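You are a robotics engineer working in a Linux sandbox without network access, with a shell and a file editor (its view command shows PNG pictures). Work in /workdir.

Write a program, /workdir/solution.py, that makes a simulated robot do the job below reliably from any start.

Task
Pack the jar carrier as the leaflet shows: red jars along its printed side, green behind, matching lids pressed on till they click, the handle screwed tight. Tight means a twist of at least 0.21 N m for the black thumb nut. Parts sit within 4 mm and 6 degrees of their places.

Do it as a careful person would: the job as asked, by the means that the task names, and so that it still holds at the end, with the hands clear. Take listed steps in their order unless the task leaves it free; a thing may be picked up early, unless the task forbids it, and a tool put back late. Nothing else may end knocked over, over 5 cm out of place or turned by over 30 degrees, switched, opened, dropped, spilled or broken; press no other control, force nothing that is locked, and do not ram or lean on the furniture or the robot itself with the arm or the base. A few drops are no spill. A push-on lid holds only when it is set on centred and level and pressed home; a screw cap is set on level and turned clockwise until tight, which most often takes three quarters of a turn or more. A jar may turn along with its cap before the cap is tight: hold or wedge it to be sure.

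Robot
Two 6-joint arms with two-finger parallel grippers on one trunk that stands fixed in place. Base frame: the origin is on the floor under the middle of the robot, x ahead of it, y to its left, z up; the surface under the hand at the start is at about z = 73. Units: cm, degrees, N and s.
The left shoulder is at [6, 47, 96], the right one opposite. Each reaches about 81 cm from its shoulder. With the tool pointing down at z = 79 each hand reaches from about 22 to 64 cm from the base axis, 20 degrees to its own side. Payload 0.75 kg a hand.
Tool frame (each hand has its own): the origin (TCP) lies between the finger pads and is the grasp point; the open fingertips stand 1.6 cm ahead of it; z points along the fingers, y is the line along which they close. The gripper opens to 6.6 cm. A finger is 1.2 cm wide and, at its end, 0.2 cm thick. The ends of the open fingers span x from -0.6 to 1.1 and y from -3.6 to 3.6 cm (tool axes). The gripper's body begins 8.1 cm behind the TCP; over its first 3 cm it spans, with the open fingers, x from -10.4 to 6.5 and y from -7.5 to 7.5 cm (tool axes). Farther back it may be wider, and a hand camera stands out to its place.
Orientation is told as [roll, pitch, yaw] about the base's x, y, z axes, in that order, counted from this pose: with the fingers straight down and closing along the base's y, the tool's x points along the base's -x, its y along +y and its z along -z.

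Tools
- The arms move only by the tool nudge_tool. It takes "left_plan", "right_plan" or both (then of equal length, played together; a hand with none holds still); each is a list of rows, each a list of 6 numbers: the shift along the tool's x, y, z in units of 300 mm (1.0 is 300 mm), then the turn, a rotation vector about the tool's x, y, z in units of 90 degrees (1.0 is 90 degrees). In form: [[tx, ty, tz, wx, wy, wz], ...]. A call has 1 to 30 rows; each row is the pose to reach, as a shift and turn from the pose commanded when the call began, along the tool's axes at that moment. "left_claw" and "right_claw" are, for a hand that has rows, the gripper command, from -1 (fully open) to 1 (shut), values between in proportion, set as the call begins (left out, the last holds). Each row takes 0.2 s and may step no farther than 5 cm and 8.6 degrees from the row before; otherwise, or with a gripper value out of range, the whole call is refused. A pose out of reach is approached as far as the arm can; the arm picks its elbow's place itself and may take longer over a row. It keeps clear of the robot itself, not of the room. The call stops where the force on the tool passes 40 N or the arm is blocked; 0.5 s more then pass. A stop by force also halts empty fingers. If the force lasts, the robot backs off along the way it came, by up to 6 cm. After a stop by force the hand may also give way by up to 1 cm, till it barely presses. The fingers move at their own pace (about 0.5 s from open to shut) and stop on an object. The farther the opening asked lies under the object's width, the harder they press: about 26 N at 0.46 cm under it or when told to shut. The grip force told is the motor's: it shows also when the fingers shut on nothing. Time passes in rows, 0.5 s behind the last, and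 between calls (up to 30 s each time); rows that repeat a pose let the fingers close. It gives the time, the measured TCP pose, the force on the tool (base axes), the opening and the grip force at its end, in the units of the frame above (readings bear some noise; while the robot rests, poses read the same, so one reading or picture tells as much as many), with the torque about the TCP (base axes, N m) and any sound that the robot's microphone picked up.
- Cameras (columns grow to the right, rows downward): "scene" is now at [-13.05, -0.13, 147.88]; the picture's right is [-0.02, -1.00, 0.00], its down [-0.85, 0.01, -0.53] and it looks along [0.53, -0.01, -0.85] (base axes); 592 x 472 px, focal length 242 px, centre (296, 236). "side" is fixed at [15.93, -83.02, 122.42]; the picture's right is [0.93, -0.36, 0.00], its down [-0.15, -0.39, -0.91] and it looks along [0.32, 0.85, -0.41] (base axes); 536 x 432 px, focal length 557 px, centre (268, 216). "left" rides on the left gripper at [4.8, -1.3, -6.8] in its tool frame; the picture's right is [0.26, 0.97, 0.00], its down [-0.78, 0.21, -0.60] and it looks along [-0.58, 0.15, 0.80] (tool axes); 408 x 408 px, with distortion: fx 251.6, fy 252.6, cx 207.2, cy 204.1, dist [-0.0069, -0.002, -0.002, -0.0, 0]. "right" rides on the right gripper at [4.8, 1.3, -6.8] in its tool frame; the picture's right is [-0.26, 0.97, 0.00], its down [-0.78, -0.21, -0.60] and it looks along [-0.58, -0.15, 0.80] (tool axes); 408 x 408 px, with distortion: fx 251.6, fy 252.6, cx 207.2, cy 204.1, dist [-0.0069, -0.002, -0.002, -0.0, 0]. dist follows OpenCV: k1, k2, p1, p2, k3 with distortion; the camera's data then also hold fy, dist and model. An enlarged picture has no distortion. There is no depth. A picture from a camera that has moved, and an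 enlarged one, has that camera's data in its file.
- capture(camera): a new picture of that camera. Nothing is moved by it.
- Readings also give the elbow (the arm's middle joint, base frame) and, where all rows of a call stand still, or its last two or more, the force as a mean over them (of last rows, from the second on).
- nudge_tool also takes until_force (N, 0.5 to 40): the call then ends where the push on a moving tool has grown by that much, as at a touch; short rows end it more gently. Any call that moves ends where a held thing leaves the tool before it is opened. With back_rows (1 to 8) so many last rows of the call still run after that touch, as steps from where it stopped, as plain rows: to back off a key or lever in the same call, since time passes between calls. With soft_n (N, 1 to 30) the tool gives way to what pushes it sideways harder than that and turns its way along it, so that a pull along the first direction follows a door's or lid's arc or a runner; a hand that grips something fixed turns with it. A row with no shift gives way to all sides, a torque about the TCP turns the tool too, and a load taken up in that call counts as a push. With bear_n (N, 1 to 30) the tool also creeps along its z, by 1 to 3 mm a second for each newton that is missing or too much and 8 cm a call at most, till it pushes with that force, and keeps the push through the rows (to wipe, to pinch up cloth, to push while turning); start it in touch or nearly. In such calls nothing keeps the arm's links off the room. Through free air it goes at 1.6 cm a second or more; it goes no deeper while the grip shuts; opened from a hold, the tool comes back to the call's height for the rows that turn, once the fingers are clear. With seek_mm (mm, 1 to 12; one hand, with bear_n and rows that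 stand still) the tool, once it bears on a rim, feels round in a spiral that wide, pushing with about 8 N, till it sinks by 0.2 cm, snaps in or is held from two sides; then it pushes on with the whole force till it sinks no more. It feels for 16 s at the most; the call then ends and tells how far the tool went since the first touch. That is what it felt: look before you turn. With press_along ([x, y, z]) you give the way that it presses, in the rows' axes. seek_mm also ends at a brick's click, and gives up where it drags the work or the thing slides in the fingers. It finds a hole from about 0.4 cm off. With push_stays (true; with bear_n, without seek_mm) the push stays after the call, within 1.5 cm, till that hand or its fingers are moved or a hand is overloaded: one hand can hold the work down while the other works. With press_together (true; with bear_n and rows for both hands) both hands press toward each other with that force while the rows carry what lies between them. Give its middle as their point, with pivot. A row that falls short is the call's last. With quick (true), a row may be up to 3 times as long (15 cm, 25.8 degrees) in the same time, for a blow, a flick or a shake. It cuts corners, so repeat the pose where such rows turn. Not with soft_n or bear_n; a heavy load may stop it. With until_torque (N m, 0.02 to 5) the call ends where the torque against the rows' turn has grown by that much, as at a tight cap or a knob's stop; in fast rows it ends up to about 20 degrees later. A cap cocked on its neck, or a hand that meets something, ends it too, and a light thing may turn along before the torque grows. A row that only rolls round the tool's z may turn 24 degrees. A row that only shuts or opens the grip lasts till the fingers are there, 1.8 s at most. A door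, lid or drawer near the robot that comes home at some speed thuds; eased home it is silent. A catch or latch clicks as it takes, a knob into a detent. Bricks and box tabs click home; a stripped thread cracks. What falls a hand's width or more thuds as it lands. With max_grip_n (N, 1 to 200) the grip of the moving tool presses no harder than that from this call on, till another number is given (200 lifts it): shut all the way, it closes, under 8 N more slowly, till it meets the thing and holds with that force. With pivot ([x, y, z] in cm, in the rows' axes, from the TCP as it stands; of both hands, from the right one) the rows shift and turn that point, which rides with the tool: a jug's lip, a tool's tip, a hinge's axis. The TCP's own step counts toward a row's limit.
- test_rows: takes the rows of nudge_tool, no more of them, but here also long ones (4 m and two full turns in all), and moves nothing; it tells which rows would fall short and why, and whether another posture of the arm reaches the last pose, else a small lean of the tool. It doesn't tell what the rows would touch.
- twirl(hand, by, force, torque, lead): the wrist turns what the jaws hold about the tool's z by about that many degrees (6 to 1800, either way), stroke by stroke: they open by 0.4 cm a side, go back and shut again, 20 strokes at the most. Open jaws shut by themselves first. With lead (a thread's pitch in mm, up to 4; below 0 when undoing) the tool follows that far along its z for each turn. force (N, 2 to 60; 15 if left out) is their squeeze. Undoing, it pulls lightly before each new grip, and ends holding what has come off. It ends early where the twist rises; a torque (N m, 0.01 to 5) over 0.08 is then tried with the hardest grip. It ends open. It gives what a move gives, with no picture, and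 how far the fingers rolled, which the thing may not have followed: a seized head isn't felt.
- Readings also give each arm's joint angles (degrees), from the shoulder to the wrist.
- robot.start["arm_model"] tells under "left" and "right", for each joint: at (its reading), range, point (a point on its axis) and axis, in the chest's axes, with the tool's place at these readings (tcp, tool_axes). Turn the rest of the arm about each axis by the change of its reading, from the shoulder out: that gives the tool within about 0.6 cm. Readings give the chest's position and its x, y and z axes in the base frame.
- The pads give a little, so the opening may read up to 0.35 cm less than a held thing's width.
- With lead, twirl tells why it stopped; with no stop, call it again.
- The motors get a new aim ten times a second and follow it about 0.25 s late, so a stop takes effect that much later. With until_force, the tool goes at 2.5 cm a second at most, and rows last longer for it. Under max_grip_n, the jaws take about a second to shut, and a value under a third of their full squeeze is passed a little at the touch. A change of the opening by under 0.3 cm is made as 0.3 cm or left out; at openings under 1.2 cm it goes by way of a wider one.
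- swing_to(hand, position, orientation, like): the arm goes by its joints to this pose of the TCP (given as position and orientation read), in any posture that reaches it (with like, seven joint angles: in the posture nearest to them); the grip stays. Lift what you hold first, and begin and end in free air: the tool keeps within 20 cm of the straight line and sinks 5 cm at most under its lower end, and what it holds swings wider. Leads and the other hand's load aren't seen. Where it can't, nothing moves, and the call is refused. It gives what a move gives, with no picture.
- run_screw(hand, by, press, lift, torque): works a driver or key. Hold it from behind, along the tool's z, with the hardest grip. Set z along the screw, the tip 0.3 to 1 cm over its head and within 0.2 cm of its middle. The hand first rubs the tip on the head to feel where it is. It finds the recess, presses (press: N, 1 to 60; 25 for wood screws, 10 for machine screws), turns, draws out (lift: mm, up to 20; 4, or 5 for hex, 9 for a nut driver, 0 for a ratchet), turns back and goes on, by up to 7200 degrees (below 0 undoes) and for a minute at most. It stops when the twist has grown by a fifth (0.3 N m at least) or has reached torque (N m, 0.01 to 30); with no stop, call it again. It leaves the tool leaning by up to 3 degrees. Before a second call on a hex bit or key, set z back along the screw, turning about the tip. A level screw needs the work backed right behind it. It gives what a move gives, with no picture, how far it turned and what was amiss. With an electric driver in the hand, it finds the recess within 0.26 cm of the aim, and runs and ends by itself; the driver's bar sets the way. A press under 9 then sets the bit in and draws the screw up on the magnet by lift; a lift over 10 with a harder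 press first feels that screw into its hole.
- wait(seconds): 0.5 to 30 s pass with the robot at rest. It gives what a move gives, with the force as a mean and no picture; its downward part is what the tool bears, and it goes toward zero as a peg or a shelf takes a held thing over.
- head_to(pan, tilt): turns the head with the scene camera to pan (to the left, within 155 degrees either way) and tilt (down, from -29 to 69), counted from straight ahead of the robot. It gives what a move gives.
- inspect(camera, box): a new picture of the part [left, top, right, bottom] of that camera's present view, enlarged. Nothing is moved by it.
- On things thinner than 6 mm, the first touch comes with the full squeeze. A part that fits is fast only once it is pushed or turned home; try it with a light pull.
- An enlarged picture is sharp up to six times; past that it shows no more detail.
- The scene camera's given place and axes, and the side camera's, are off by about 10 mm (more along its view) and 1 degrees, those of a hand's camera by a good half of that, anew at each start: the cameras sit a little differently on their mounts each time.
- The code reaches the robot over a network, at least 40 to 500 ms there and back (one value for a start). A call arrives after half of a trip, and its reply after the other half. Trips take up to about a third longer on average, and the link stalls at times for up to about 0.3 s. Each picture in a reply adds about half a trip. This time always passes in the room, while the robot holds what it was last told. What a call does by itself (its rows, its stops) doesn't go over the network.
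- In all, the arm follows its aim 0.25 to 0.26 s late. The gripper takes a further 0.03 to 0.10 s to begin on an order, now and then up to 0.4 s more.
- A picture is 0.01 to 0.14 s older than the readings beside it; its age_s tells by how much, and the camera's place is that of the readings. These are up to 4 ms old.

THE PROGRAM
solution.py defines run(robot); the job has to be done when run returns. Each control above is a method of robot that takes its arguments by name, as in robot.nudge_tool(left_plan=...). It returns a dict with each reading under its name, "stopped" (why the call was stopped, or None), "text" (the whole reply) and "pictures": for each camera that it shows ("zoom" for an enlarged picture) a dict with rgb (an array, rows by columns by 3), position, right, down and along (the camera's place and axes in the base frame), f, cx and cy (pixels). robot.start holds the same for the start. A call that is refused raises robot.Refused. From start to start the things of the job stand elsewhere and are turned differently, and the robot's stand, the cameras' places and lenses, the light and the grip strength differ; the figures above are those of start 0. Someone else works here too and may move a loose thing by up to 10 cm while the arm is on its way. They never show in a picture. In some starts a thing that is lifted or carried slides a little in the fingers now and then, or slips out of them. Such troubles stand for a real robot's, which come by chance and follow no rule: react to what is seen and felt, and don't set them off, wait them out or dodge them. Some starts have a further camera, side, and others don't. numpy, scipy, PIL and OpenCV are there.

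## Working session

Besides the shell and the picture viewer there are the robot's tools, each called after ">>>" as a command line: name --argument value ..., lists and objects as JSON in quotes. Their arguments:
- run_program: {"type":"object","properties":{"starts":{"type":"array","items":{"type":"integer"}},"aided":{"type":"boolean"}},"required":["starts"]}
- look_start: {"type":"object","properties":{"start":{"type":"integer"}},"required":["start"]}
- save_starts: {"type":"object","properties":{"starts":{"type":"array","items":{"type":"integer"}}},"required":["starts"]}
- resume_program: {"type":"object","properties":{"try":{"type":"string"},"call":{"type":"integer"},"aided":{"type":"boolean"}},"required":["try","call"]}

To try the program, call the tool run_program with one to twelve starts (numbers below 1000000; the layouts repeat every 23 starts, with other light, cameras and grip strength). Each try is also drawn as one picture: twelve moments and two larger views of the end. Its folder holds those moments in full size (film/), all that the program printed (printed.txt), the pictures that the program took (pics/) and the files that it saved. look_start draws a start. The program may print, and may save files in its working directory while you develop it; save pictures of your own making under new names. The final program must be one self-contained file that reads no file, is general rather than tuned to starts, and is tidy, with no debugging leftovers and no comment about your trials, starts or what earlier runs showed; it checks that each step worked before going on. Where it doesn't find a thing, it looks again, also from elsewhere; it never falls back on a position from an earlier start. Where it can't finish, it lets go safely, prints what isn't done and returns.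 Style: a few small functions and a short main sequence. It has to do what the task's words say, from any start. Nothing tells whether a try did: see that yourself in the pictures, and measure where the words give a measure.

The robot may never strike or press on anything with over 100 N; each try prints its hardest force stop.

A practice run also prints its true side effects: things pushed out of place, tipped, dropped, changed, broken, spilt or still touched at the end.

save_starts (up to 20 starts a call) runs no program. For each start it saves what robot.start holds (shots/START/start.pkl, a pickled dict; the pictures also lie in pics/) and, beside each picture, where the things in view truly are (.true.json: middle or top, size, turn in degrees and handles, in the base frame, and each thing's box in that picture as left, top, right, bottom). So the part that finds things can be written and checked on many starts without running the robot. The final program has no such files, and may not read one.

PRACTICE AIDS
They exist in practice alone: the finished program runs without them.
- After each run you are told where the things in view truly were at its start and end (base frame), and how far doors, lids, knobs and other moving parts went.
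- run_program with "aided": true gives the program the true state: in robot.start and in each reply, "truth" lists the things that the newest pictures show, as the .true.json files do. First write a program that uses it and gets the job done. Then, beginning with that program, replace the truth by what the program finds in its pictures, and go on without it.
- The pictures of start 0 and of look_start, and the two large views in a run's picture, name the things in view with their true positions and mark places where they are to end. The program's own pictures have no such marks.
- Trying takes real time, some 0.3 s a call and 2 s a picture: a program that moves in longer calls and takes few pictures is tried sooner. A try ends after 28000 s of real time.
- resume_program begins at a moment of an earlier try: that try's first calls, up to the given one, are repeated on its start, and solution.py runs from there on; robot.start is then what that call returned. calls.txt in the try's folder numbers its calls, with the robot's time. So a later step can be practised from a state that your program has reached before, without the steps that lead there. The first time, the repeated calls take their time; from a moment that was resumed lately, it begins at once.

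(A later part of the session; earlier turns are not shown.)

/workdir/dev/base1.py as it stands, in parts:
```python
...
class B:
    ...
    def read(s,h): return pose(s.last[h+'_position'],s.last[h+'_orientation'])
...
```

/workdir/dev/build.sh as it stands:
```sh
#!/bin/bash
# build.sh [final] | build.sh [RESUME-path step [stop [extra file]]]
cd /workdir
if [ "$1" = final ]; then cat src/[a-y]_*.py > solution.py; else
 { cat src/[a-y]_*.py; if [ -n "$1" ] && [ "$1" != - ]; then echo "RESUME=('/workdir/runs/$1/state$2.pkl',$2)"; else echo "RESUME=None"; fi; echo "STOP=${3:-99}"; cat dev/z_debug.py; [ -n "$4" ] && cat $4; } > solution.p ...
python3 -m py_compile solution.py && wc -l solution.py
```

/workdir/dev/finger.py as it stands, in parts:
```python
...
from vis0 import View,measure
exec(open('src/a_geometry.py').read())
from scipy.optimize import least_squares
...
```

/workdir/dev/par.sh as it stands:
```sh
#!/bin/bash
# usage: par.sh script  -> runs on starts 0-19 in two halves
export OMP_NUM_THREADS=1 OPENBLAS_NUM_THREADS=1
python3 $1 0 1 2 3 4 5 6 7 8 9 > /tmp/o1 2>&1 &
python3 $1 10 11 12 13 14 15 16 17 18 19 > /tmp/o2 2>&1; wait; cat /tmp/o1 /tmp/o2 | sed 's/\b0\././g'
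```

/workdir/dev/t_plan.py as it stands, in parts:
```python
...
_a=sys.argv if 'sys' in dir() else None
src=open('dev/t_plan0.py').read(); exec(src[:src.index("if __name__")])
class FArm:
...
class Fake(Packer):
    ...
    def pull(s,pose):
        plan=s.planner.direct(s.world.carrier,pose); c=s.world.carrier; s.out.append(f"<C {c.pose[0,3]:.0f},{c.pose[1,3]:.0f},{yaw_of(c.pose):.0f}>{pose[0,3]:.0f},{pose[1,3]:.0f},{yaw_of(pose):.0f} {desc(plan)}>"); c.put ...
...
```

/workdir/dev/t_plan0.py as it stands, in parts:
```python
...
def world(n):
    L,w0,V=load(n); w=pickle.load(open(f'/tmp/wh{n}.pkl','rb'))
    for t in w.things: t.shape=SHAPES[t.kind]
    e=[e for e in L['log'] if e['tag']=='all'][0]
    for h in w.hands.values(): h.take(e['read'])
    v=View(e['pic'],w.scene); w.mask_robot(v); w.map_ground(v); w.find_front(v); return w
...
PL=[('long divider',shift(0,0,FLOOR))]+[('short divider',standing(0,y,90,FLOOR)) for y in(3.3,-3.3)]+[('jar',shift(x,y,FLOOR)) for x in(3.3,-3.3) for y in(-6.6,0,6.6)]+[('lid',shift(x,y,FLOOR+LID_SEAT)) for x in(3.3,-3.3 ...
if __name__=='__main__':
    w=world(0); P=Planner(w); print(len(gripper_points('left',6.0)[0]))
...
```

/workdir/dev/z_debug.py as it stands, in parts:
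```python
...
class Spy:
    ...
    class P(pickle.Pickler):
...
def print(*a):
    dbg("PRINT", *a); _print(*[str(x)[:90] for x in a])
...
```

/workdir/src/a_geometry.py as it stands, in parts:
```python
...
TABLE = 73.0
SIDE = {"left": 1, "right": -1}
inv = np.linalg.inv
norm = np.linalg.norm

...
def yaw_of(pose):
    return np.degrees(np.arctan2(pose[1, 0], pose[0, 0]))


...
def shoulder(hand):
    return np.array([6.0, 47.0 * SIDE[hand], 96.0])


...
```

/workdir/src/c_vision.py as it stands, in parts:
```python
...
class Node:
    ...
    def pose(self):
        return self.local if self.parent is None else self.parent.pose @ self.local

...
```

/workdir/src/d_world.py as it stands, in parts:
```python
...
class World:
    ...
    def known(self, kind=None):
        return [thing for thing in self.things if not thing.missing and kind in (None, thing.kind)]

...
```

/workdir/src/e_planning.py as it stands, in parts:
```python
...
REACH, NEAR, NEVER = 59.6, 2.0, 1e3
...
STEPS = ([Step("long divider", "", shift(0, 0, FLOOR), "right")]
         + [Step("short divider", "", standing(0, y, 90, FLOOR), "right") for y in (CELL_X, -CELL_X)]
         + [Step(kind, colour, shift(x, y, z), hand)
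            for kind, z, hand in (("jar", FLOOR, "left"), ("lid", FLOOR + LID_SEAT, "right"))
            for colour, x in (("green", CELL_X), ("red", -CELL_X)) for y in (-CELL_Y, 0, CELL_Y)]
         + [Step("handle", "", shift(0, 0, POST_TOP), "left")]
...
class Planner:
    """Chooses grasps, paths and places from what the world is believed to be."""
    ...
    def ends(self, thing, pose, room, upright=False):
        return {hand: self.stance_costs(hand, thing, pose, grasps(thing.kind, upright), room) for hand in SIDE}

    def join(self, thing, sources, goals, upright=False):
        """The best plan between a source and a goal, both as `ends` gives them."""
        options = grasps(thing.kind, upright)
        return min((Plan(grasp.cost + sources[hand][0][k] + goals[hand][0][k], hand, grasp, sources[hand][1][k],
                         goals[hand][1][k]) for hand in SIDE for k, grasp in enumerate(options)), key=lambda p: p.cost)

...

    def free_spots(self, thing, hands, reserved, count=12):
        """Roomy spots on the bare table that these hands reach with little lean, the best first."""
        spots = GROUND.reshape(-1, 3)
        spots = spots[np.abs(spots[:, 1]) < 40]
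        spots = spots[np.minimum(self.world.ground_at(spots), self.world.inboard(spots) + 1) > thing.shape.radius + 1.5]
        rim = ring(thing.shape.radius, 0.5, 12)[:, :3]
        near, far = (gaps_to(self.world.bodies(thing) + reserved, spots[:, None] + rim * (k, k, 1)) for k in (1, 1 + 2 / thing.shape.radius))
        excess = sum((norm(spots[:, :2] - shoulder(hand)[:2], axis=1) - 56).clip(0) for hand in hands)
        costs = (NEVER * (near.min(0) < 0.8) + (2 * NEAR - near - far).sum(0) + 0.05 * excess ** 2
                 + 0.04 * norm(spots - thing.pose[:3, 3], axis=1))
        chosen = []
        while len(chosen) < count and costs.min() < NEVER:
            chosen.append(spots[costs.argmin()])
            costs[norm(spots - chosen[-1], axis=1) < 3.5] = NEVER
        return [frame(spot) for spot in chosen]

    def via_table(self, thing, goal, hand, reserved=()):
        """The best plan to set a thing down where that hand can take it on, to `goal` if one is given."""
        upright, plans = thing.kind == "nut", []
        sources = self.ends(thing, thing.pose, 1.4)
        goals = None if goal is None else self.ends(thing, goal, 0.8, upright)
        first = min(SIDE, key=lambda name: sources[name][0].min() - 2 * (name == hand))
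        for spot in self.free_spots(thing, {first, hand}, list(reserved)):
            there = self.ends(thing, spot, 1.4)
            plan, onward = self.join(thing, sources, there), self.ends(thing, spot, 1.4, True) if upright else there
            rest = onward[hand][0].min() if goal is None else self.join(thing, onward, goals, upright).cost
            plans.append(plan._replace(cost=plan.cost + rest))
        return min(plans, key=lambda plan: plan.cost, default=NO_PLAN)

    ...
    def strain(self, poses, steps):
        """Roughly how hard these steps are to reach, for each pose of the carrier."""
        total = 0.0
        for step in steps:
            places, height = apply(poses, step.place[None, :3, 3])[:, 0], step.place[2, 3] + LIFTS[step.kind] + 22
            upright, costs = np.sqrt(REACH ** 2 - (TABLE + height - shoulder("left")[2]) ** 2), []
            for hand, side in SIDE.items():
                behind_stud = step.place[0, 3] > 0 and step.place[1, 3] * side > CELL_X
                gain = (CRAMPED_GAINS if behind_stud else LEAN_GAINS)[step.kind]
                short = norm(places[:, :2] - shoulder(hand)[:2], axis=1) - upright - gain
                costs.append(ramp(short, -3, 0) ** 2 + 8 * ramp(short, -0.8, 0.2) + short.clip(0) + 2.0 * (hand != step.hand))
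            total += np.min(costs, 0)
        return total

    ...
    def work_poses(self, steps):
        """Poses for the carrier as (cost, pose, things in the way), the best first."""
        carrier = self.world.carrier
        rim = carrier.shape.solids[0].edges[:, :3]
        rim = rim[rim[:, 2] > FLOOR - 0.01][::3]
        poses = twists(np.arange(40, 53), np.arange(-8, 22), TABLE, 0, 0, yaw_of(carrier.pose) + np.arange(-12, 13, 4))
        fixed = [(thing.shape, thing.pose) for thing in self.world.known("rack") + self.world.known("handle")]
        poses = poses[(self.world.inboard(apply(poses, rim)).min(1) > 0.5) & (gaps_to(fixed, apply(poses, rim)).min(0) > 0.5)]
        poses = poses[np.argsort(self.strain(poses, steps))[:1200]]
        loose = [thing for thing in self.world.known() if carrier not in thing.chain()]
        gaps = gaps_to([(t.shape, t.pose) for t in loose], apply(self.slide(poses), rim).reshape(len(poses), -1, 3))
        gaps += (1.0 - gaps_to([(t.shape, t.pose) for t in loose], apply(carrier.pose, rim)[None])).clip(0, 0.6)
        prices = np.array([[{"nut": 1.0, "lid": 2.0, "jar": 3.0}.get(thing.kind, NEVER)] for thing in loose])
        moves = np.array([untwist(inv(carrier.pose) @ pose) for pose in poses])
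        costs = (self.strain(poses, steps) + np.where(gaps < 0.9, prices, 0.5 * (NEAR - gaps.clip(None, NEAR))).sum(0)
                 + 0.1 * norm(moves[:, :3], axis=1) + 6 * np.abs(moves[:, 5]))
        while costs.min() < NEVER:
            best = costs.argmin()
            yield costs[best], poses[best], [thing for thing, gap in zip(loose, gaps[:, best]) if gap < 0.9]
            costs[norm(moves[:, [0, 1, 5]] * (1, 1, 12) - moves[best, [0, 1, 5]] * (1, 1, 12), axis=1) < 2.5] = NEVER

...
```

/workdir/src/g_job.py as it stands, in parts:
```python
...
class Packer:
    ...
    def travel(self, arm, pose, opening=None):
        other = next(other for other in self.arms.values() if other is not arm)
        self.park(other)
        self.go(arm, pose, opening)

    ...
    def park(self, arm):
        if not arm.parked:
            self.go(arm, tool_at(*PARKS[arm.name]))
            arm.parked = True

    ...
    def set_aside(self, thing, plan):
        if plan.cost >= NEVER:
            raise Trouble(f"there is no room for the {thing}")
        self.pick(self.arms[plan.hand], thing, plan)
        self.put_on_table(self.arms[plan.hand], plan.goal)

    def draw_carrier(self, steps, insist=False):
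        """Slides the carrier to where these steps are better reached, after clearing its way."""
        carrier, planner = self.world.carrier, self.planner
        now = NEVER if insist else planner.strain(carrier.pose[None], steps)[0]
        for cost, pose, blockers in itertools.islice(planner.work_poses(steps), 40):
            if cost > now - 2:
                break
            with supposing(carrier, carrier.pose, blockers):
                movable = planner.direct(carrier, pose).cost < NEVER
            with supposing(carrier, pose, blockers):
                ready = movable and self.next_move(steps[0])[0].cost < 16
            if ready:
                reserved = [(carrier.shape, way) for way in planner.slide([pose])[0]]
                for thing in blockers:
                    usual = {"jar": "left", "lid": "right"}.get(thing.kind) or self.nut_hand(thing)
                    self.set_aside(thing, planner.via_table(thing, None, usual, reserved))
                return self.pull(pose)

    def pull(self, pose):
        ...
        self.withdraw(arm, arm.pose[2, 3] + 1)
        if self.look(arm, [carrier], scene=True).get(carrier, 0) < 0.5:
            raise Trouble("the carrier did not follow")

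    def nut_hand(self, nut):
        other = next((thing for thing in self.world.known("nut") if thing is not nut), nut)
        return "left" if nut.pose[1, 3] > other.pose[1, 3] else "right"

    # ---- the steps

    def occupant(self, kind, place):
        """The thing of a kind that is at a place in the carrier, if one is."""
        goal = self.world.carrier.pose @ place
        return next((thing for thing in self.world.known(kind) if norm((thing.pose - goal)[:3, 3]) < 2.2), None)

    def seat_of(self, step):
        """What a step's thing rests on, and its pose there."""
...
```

```bash
cd /workdir && python3 - <<'E'
def sub(path, old, new, count=1):
    s=open(path).read(); assert old in s, (path, old); open(path,'w').write(s.replace(old,new,count))
W='src/d_world.py'; P='src/e_planning.py'; J='src/g_job.py'
sub(P,'''for thing in self.world.known("rack") + self.world.known("handle")]''','''for thing in self.world.known("rack")]''')
sub(P,'''{"nut": 1.0, "lid": 2.0, "jar": 3.0}''','''{"nut": 1.0, "lid": 2.0, "jar": 2.5, "handle": 8.0}''')
sub(P,'''+ 2.0 * (hand != step.hand))''','''+ handover * (hand != step.hand))''')
sub(P,'''            upright, costs = np.sqrt''','''            handover = 6.0 if step.kind == "jar" else 2.0
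            upright, costs = np.sqrt''')
sub(P,'''        excess = sum((norm(spots[:, :2] - shoulder(hand)[:2], axis=1) - 56).clip(0) for hand in hands)
        costs = (NEVER * (near.min(0) < 0.8) + (2 * NEAR - near - far).sum(0) + 0.05 * excess ** 2
                 + 0.04 * norm(spots - thing.pose[:3, 3], axis=1))
''','''        beyond = {hand: norm(spots[:, :2] - shoulder(hand)[:2], axis=1) - 56 for hand in SIDE}
        costs = (NEVER * (near.min(0) < 0.8) + (2 * NEAR - near - far).sum(0) + 0.04 * norm(spots - thing.pose[:3, 3], axis=1)
                 + sum(0.05 * beyond[hand].clip(0) ** 2 if hand in hands else 0.2 * (8 - beyond[hand]).clip(0) for hand in SIDE))
''')
sub(J,'''                for thing in blockers:
                    usual = {"jar": "left", "lid": "right"}.get(thing.kind) or self.nut_hand(thing)
                    self.set_aside(thing, planner.via_table(thing, None, usual, reserved))
                return self.pull(pose)
''','''                for thing in blockers + [nut for nut in self.stray_nuts() if nut not in blockers]:
                    self.clear_away(thing, reserved)
                return self.pull(pose)
''')
sub(J,'''    def draw_carrier(self''','''    def own_hand(self, thing):
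        """The hand that will pack a loose thing."""
        if thing.kind != "nut":
            return next(step.hand for step in STEPS if step.kind == thing.kind)
        others = [nut.pose[1, 3] for nut in self.world.known("nut") if nut is not thing]
        return "left" if thing.pose[1, 3] > max(others, default=0) else "right"

    def reaches(self, thing, hand):
        return self.planner.ends(thing, thing.pose, 1.4)[hand][0].min() < 6

    def stray_nuts(self):
        return [nut for nut in self.world.known("nut") if not nut.packed and not self.reaches(nut, self.own_hand(nut))]

    def clear_away(self, thing, reserved):
        """Sets a thing down outside the reserved room and near its own hand, helped by the other one if need be."""
        hand = self.own_hand(thing)
        if not self.reaches(thing, hand):
            self.set_aside(thing, self.planner.via_table(thing, None, hand))
        self.set_aside(thing, self.planner.via_table(thing, None, hand, reserved))

    def draw_carrier(self''')
s=open(J).read(); a=s.index('    def nut_hand('); b=s.index('    # ---- the steps'); open(J,'w').write(s[:a]+s[b:])
sub(P,'sources[name][0].min() - 2 * (name == hand))','sources[name][0].min() - 6 * (name == hand))')
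sub(P,'''            plan, onward = self.join(thing, sources, there), self.ends''','''            plan = self.join(thing, {first: sources[first]}, there)
            onward = self.ends''')
sub(P,'''goals[hand][1][k]) for hand in SIDE for k''','''goals[hand][1][k]) for hand in sources for k''')
E
time dev/par.sh dev/t_plan.py
```

```text
0 [lid>60,-29 r0.9/0] [nut>36,-33 r0.0/0] [nut>34,27 l0.5/0] <C 54,-1,-0>41,-1,-0 r3.1/0> r4 r5 r5 l4 l3 l5 l3 l3 l4 r2 r2 r4 r2 r1 r2 l6 l1 r1 21 s
1 [lid>55,-17 r0.7/0] [nut>35,21 l0.4/8] [nut>58,-24 r0.1/0] <C 57,3,-1>41,-1,-1 l3.3/8> r4 r5 r5 l4 l3 [jar>42,26 l5.3/27] l4 l3 l3 l4 r5 r3 r5 r2 r1 r2 l6 l1 r1 22 s
2 [jar>43,26 l0.1/0] [nut>35,28 l1.3/8] [nut>56,-22 r0.2/0] <C 55,0,-6>41,-1,-2 r3.3/8> r4 r5 r5 l4 l3 l4 l3 l3 l4 r3 r2 r4 r2 r1 r2 l6 l1 r1 20 s
3 [jar>37,18 l0.4/0] [jar>52,16 l0.0/0] [jar>60,20 l0.5/8] [nut>40,14 l2.6/0] [nut>36,-16 r0.0/0] <C 57,-6,-3>42,-1,-3 r2.9/0> r4 r5 r5 l4 l3 [jar>46,19 l10.2/38] l4 l3 l3 l4 r2 r2 r4 r2 r2 r3 l6 [nut>38,20 l4.2/38] l1 [nut>49,-22 r2.0/15] r1 27 s
4 [jar>39,26 l0.0/0] [nut>48,-24 r0.0/0] <C 49,-0,6>41,-1,6 r2.6/0> r4 r5 r5 l4 l3 [jar>52,21 l4.7/21] l4 l3 l3 l6 r3 r4 r4 r2 r1 r3 l6 l1 r1 21 s
5 [lid>59,-12 r2.5/21] [nut>40,-28 r1.6/21] [nut>40,35 l0.5/0] <C 59,8,-1>46,4,-1 l3.1/0> r7 r14 r5 l4 l3 [jar>50,33 l7.7/38] l4 l3 l3 l4 [lid>64,-24 r8.0/27] r6 r6 r11 r2 r3 r5 l6 l1 r2 19 s
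6 [jar>35,27 l0.0/0] [nut>37,-18 r0.0/0] [nut>34,12 l0.3/8] <C 53,-1,-7>42,-1,-7 r2.9/0> r4 r6 r5 l4 l3 l4 l3 l3 l4 r5 r4 r4 r2 r1 r3 l6 [nut>42,23 l2.0/15] l1 r5 23 s
7 [nut>36,-36 r0.2/0] [nut>34,27 l1.5/8] <C 57,-3,1>41,-1,1 r3.3/8> r4 r5 r5 l4 l3 l4 l3 l3 l4 r4 r2 r3 r2 r1 r3 l6 l1 r1 18 s
8 [jar>42,15 l0.0/0] [nut>35,24 l2.5/0] [nut>36,-19 r0.3/0] <C 53,-5,-2>41,-1,-2 r2.5/0> r4 r5 r5 l4 l3 [jar>36,17 l8.5/43] l4 l3 l3 l5 r3 r2 r4 r2 r1 r3 l6 l1 r1 23 s
9 [nut>48,-24 r0.0/0] <C 52,5,0>41,3,0 l2.3/0> r5 r6 r4 l3 l2 l4 l3 l3 l4 r3 r3 r6 r2 r2 r5 l5 l1 r1 16 s
10 [jar>42,17 l0.0/0] <C 54,-2,-2>41,-1,-2 r3.0/0> r4 r5 r5 l4 l3 l4 l3 l3 l4 r2 r3 r5 r2 r1 r3 l6 l4 [nut>51,-21 r4.3/38] r1 19 s
11 [jar>36,36 l0.0/0] [lid>57,-19 r1.6/8] <C 57,9,-2>41,8,-2 l2.6/0> r7 l9 r5 <C 41,8,-2>41,4,-2 l2.4/0> l3 l3 l5 l2 l3 l4 [lid>49,-20 r5.5/21] r2 r3 r5 r2 r2 r4 l5 l1 r1 22 s
12 [nut>59,-26 r0.5/8] [nut>33,19 l0.4/0] <C 52,4,3>41,0,3 l2.5/0> r4 r5 r4 l4 l3 l3 l3 l3 l4 r5 r4 r6 r2 r1 r2 l6 l1 r1 17 s
13 [jar>44,34 l0.0/0] FAIL there is no room for the nut 6 s
14 [nut>34,16 l2.0/15] [nut>34,-31 r0.0/0] <C 58,-1,-5>41,-1,-5 r3.5/21> r4 r5 r5 l4 l3 l4 l3 l3 l5 r3 r3 r5 r2 r1 r3 l6 l1 r1 18 s
15 [jar>35,5 l0.0/0] [jar>34,29 l0.6/8] [nut>37,-21 r4.5/27] [nut>34,17 l0.0/0] <C 56,8,1>45,18,1 l2.7/0> l6 l4 l4 l3 l3 l4 l2 l3 l4 [lid>49,-1 r5.3/15] l4 [lid>49,-1 r4.5/21] l4 [lid>49,-1 r6.8/27] l5 r7 l8 [nut>60,32 l0.3/0] <C 45,18,1>40,12,1 l6.0/0> r8 l5 l1 <C 40,12,1>40,10,1 l8.4/8> r3 138 s
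16 [nut>35,27 l0.4/0] [nut>36,-34 r0.1/0] <C 51,-1,9>42,-1,9 r2.8/8> r4 r5 r4 l4 l3 l4 l3 l3 l5 r3 r2 r5 r2 r1 r2 l6 l1 r1 17 s
17 [nut>36,-19 r0.0/0] [nut>36,16 l0.6/0] <C 53,-2,4>41,-1,4 r2.9/0> r4 r5 r5 l4 l3 [jar>46,23 l7.0/33] l4 l3 l3 l4 r3 r3 r6 r2 r1 r3 l6 l4 r1 19 s
18 [nut>35,14 l0.4/8] [nut>40,-17 r0.1/0] <C 57,0,4>42,-1,4 l3.5/21> r4 r5 r4 l4 l3 [jar>44,24 l4.4/15] l4 l3 l3 l4 r3 r4 r5 r2 r2 r3 l6 l6 [nut>50,-21 r3.5/21] r1 20 s
19 [jar>36,17 l0.0/0] [nut>34,28 l0.7/8] [nut>48,-22 r0.0/0] <C 53,-1,4>40,-1,4 r2.9/0> r4 r5 r5 l4 l3 l6 l3 l3 l4 r4 r3 r5 r2 r1 r3 l6 l1 r1 18 s
real	4m56.623s
user	8m13.864s
sys	0m7.295s
```

```bash
cd /workdir && cat > /tmp/t.py <<'E'
src=open('dev/t_plan0.py').read(); exec(src[:src.index("if __name__")])
w=world(13); P=Planner(w)
for t in w.known(): print(t,t.pose[:2,3].round(0),round(yaw_of(t.pose)),end='; ')
print()
for t in w.known('nut'):
    e=P.ends(t,t.pose,1.4); print(t.pose[:2,3],{h:e[h][0].min() for h in SIDE})
    for h in SIDE: print(h,[s[:2,3] for s in P.free_spots(t,{h,'right'},[])][:6])
E
python3 /tmp/t.py
```

```text
red jar [39. 21.] 0; red jar [49. 28.] 0; red jar [64. 23.] 0; green jar [51. 35.] 0; red lid [56. -8.] 0; red lid [ 53. -16.] 0; green lid [ 61. -15.] 0; red lid [ 53. -25.] 0; carrier [52. 11.] 0; green jar [68. 36.] 0; green jar [38. 36.] 0; green lid [64. -7.] 0; green lid [ 71. -22.] 0; handle [53. 42.] -89; rack [ 41. -15.] 21; short divider [ 38. -16.] 21; short divider [ 41. -15.] 21; long divider [ 44. -13.] 21; nut [38. 30.] 0; nut [63.  5.] 0; 
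[37.965 29.612] {'left': np.float64(0.40942229380016837), 'right': np.float64(1000.0)}
left [array([35.,  1.]), array([39.,  1.]), array([35., -3.]), array([35.,  5.]), array([39.,  5.]), array([35.,  9.])]
right [array([ 36., -26.]), array([ 44., -26.]), array([ 39., -28.]), array([ 36., -30.]), array([35., -4.]), array([48., -6.])]
[63.11   5.046] {'left': np.float64(1000.0), 'right': np.float64(1000.0)}
left [array([37.,  0.]), array([35.,  3.]), array([35., -3.]), array([39.,  3.]), array([37.,  6.]), array([35.,  9.])]
right [array([ 44., -26.]), array([ 61., -28.]), array([ 41., -28.]), array([ 36., -26.]), array([ 38., -30.]), array([ 58., -31.])]
```

```bash
cd /workdir && python3 - <<'E'
def sub(path, old, new, count=1):
    s=open(path).read(); assert old in s, (path, old); open(path,'w').write(s.replace(old,new,count))
W='src/d_world.py'; P='src/e_planning.py'; J='src/g_job.py'
sub(P,'''        beyond = {hand: norm(spots[:, :2] - shoulder(hand)[:2], axis=1) - 56 for hand in SIDE}
''','''        easy = {hand: 56.0 for hand in SIDE} | {first: max(56, norm(thing.pose[:2, 3] - shoulder(first)[:2]) - 3)}
        beyond = {hand: norm(spots[:, :2] - shoulder(hand)[:2], axis=1) - easy[hand] for hand in SIDE}
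''')
sub(P,'''if hand in hands else''','''if hand in (first, then) else''')
sub(P,'''    def free_spots(self, thing, hands, reserved, count=12):
        """Roomy spots on the bare table that these hands reach with little lean, the best first."""''','''    def free_spots(self, thing, first, then, reserved, count=12):
        """Roomy spots on the bare table to which one hand can bring a thing for another, the best first."""''')
sub(P,'self.free_spots(thing, {first, hand}, list(reserved))','self.free_spots(thing, first, hand, list(reserved))')
sub(P,'''        easy = {hand: 56.0 for hand in SIDE} | {first: max(56, norm(thing.pose[:2, 3] - shoulder(first)[:2]) - 3)}''',
'''        easy = {first: max(56, norm(thing.pose[:2, 3] - shoulder(first)[:2]) - 3), OTHER[first]: 56, then: 56}''')
sub('src/a_geometry.py','''SIDE = {"left": 1, "right": -1}
''','''SIDE = {"left": 1, "right": -1}
OTHER = {"left": "right", "right": "left"}
''')
sub(J,'''        other = next(other for other in self.arms.values() if other is not arm)
        self.park(other)''','''        self.park(self.arms[OTHER[arm.name]])''')
sub(J,'''        return [nut for nut in self.world.known("nut") if not nut.packed and not self.reaches(nut, self.own_hand(nut))]''',
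'''        """The nuts that the other hand has to pass on to their own, and can while there is room."""
        return [nut for nut in self.world.known("nut") if not nut.packed and not self.reaches(nut, self.own_hand(nut))
                and self.planner.via_table(nut, None, self.own_hand(nut)).cost < 16]''')
E
export OMP_NUM_THREADS=1; python3 dev/t_plan.py 13 & python3 dev/t_plan.py 15 ; wait
```

```text
13 [jar>44,34 l0.0/0] <C 52,11,-0>41,8,-0 l2.3/0> r7 <C 41,8,-0>41,4,4 l2.2/0> r6 r5 l3 l3 l5 l3 l3 l5 r6 r5 r8 r2 r2 r4 l6 l1 <C 41,4,4>44,5,4 r8.5/0> [nut>35,-7 l9.1/38] r5 37 s
15 [jar>35,5 l0.0/0] [jar>34,29 l0.6/8] [nut>37,-21 r4.5/27] [nut>34,17 l0.0/0] <C 56,8,1>45,18,1 l2.7/0> l6 l4 l4 l3 l3 l4 l2 l3 l4 [lid>49,-1 r5.3/15] l4 [lid>49,-1 r4.5/21] l4 [lid>49,-1 r6.8/27] l5 r7 l8 [nut>60,32 l0.3/0] <C 45,18,1>40,12,1 l6.0/0> r8 l5 l1 <C 40,12,1>40,10,1 l8.4/8> r3 139 s
```

```bash
cd /workdir && dev/build.sh - 0 15
```

```text
1926 solution.py
```

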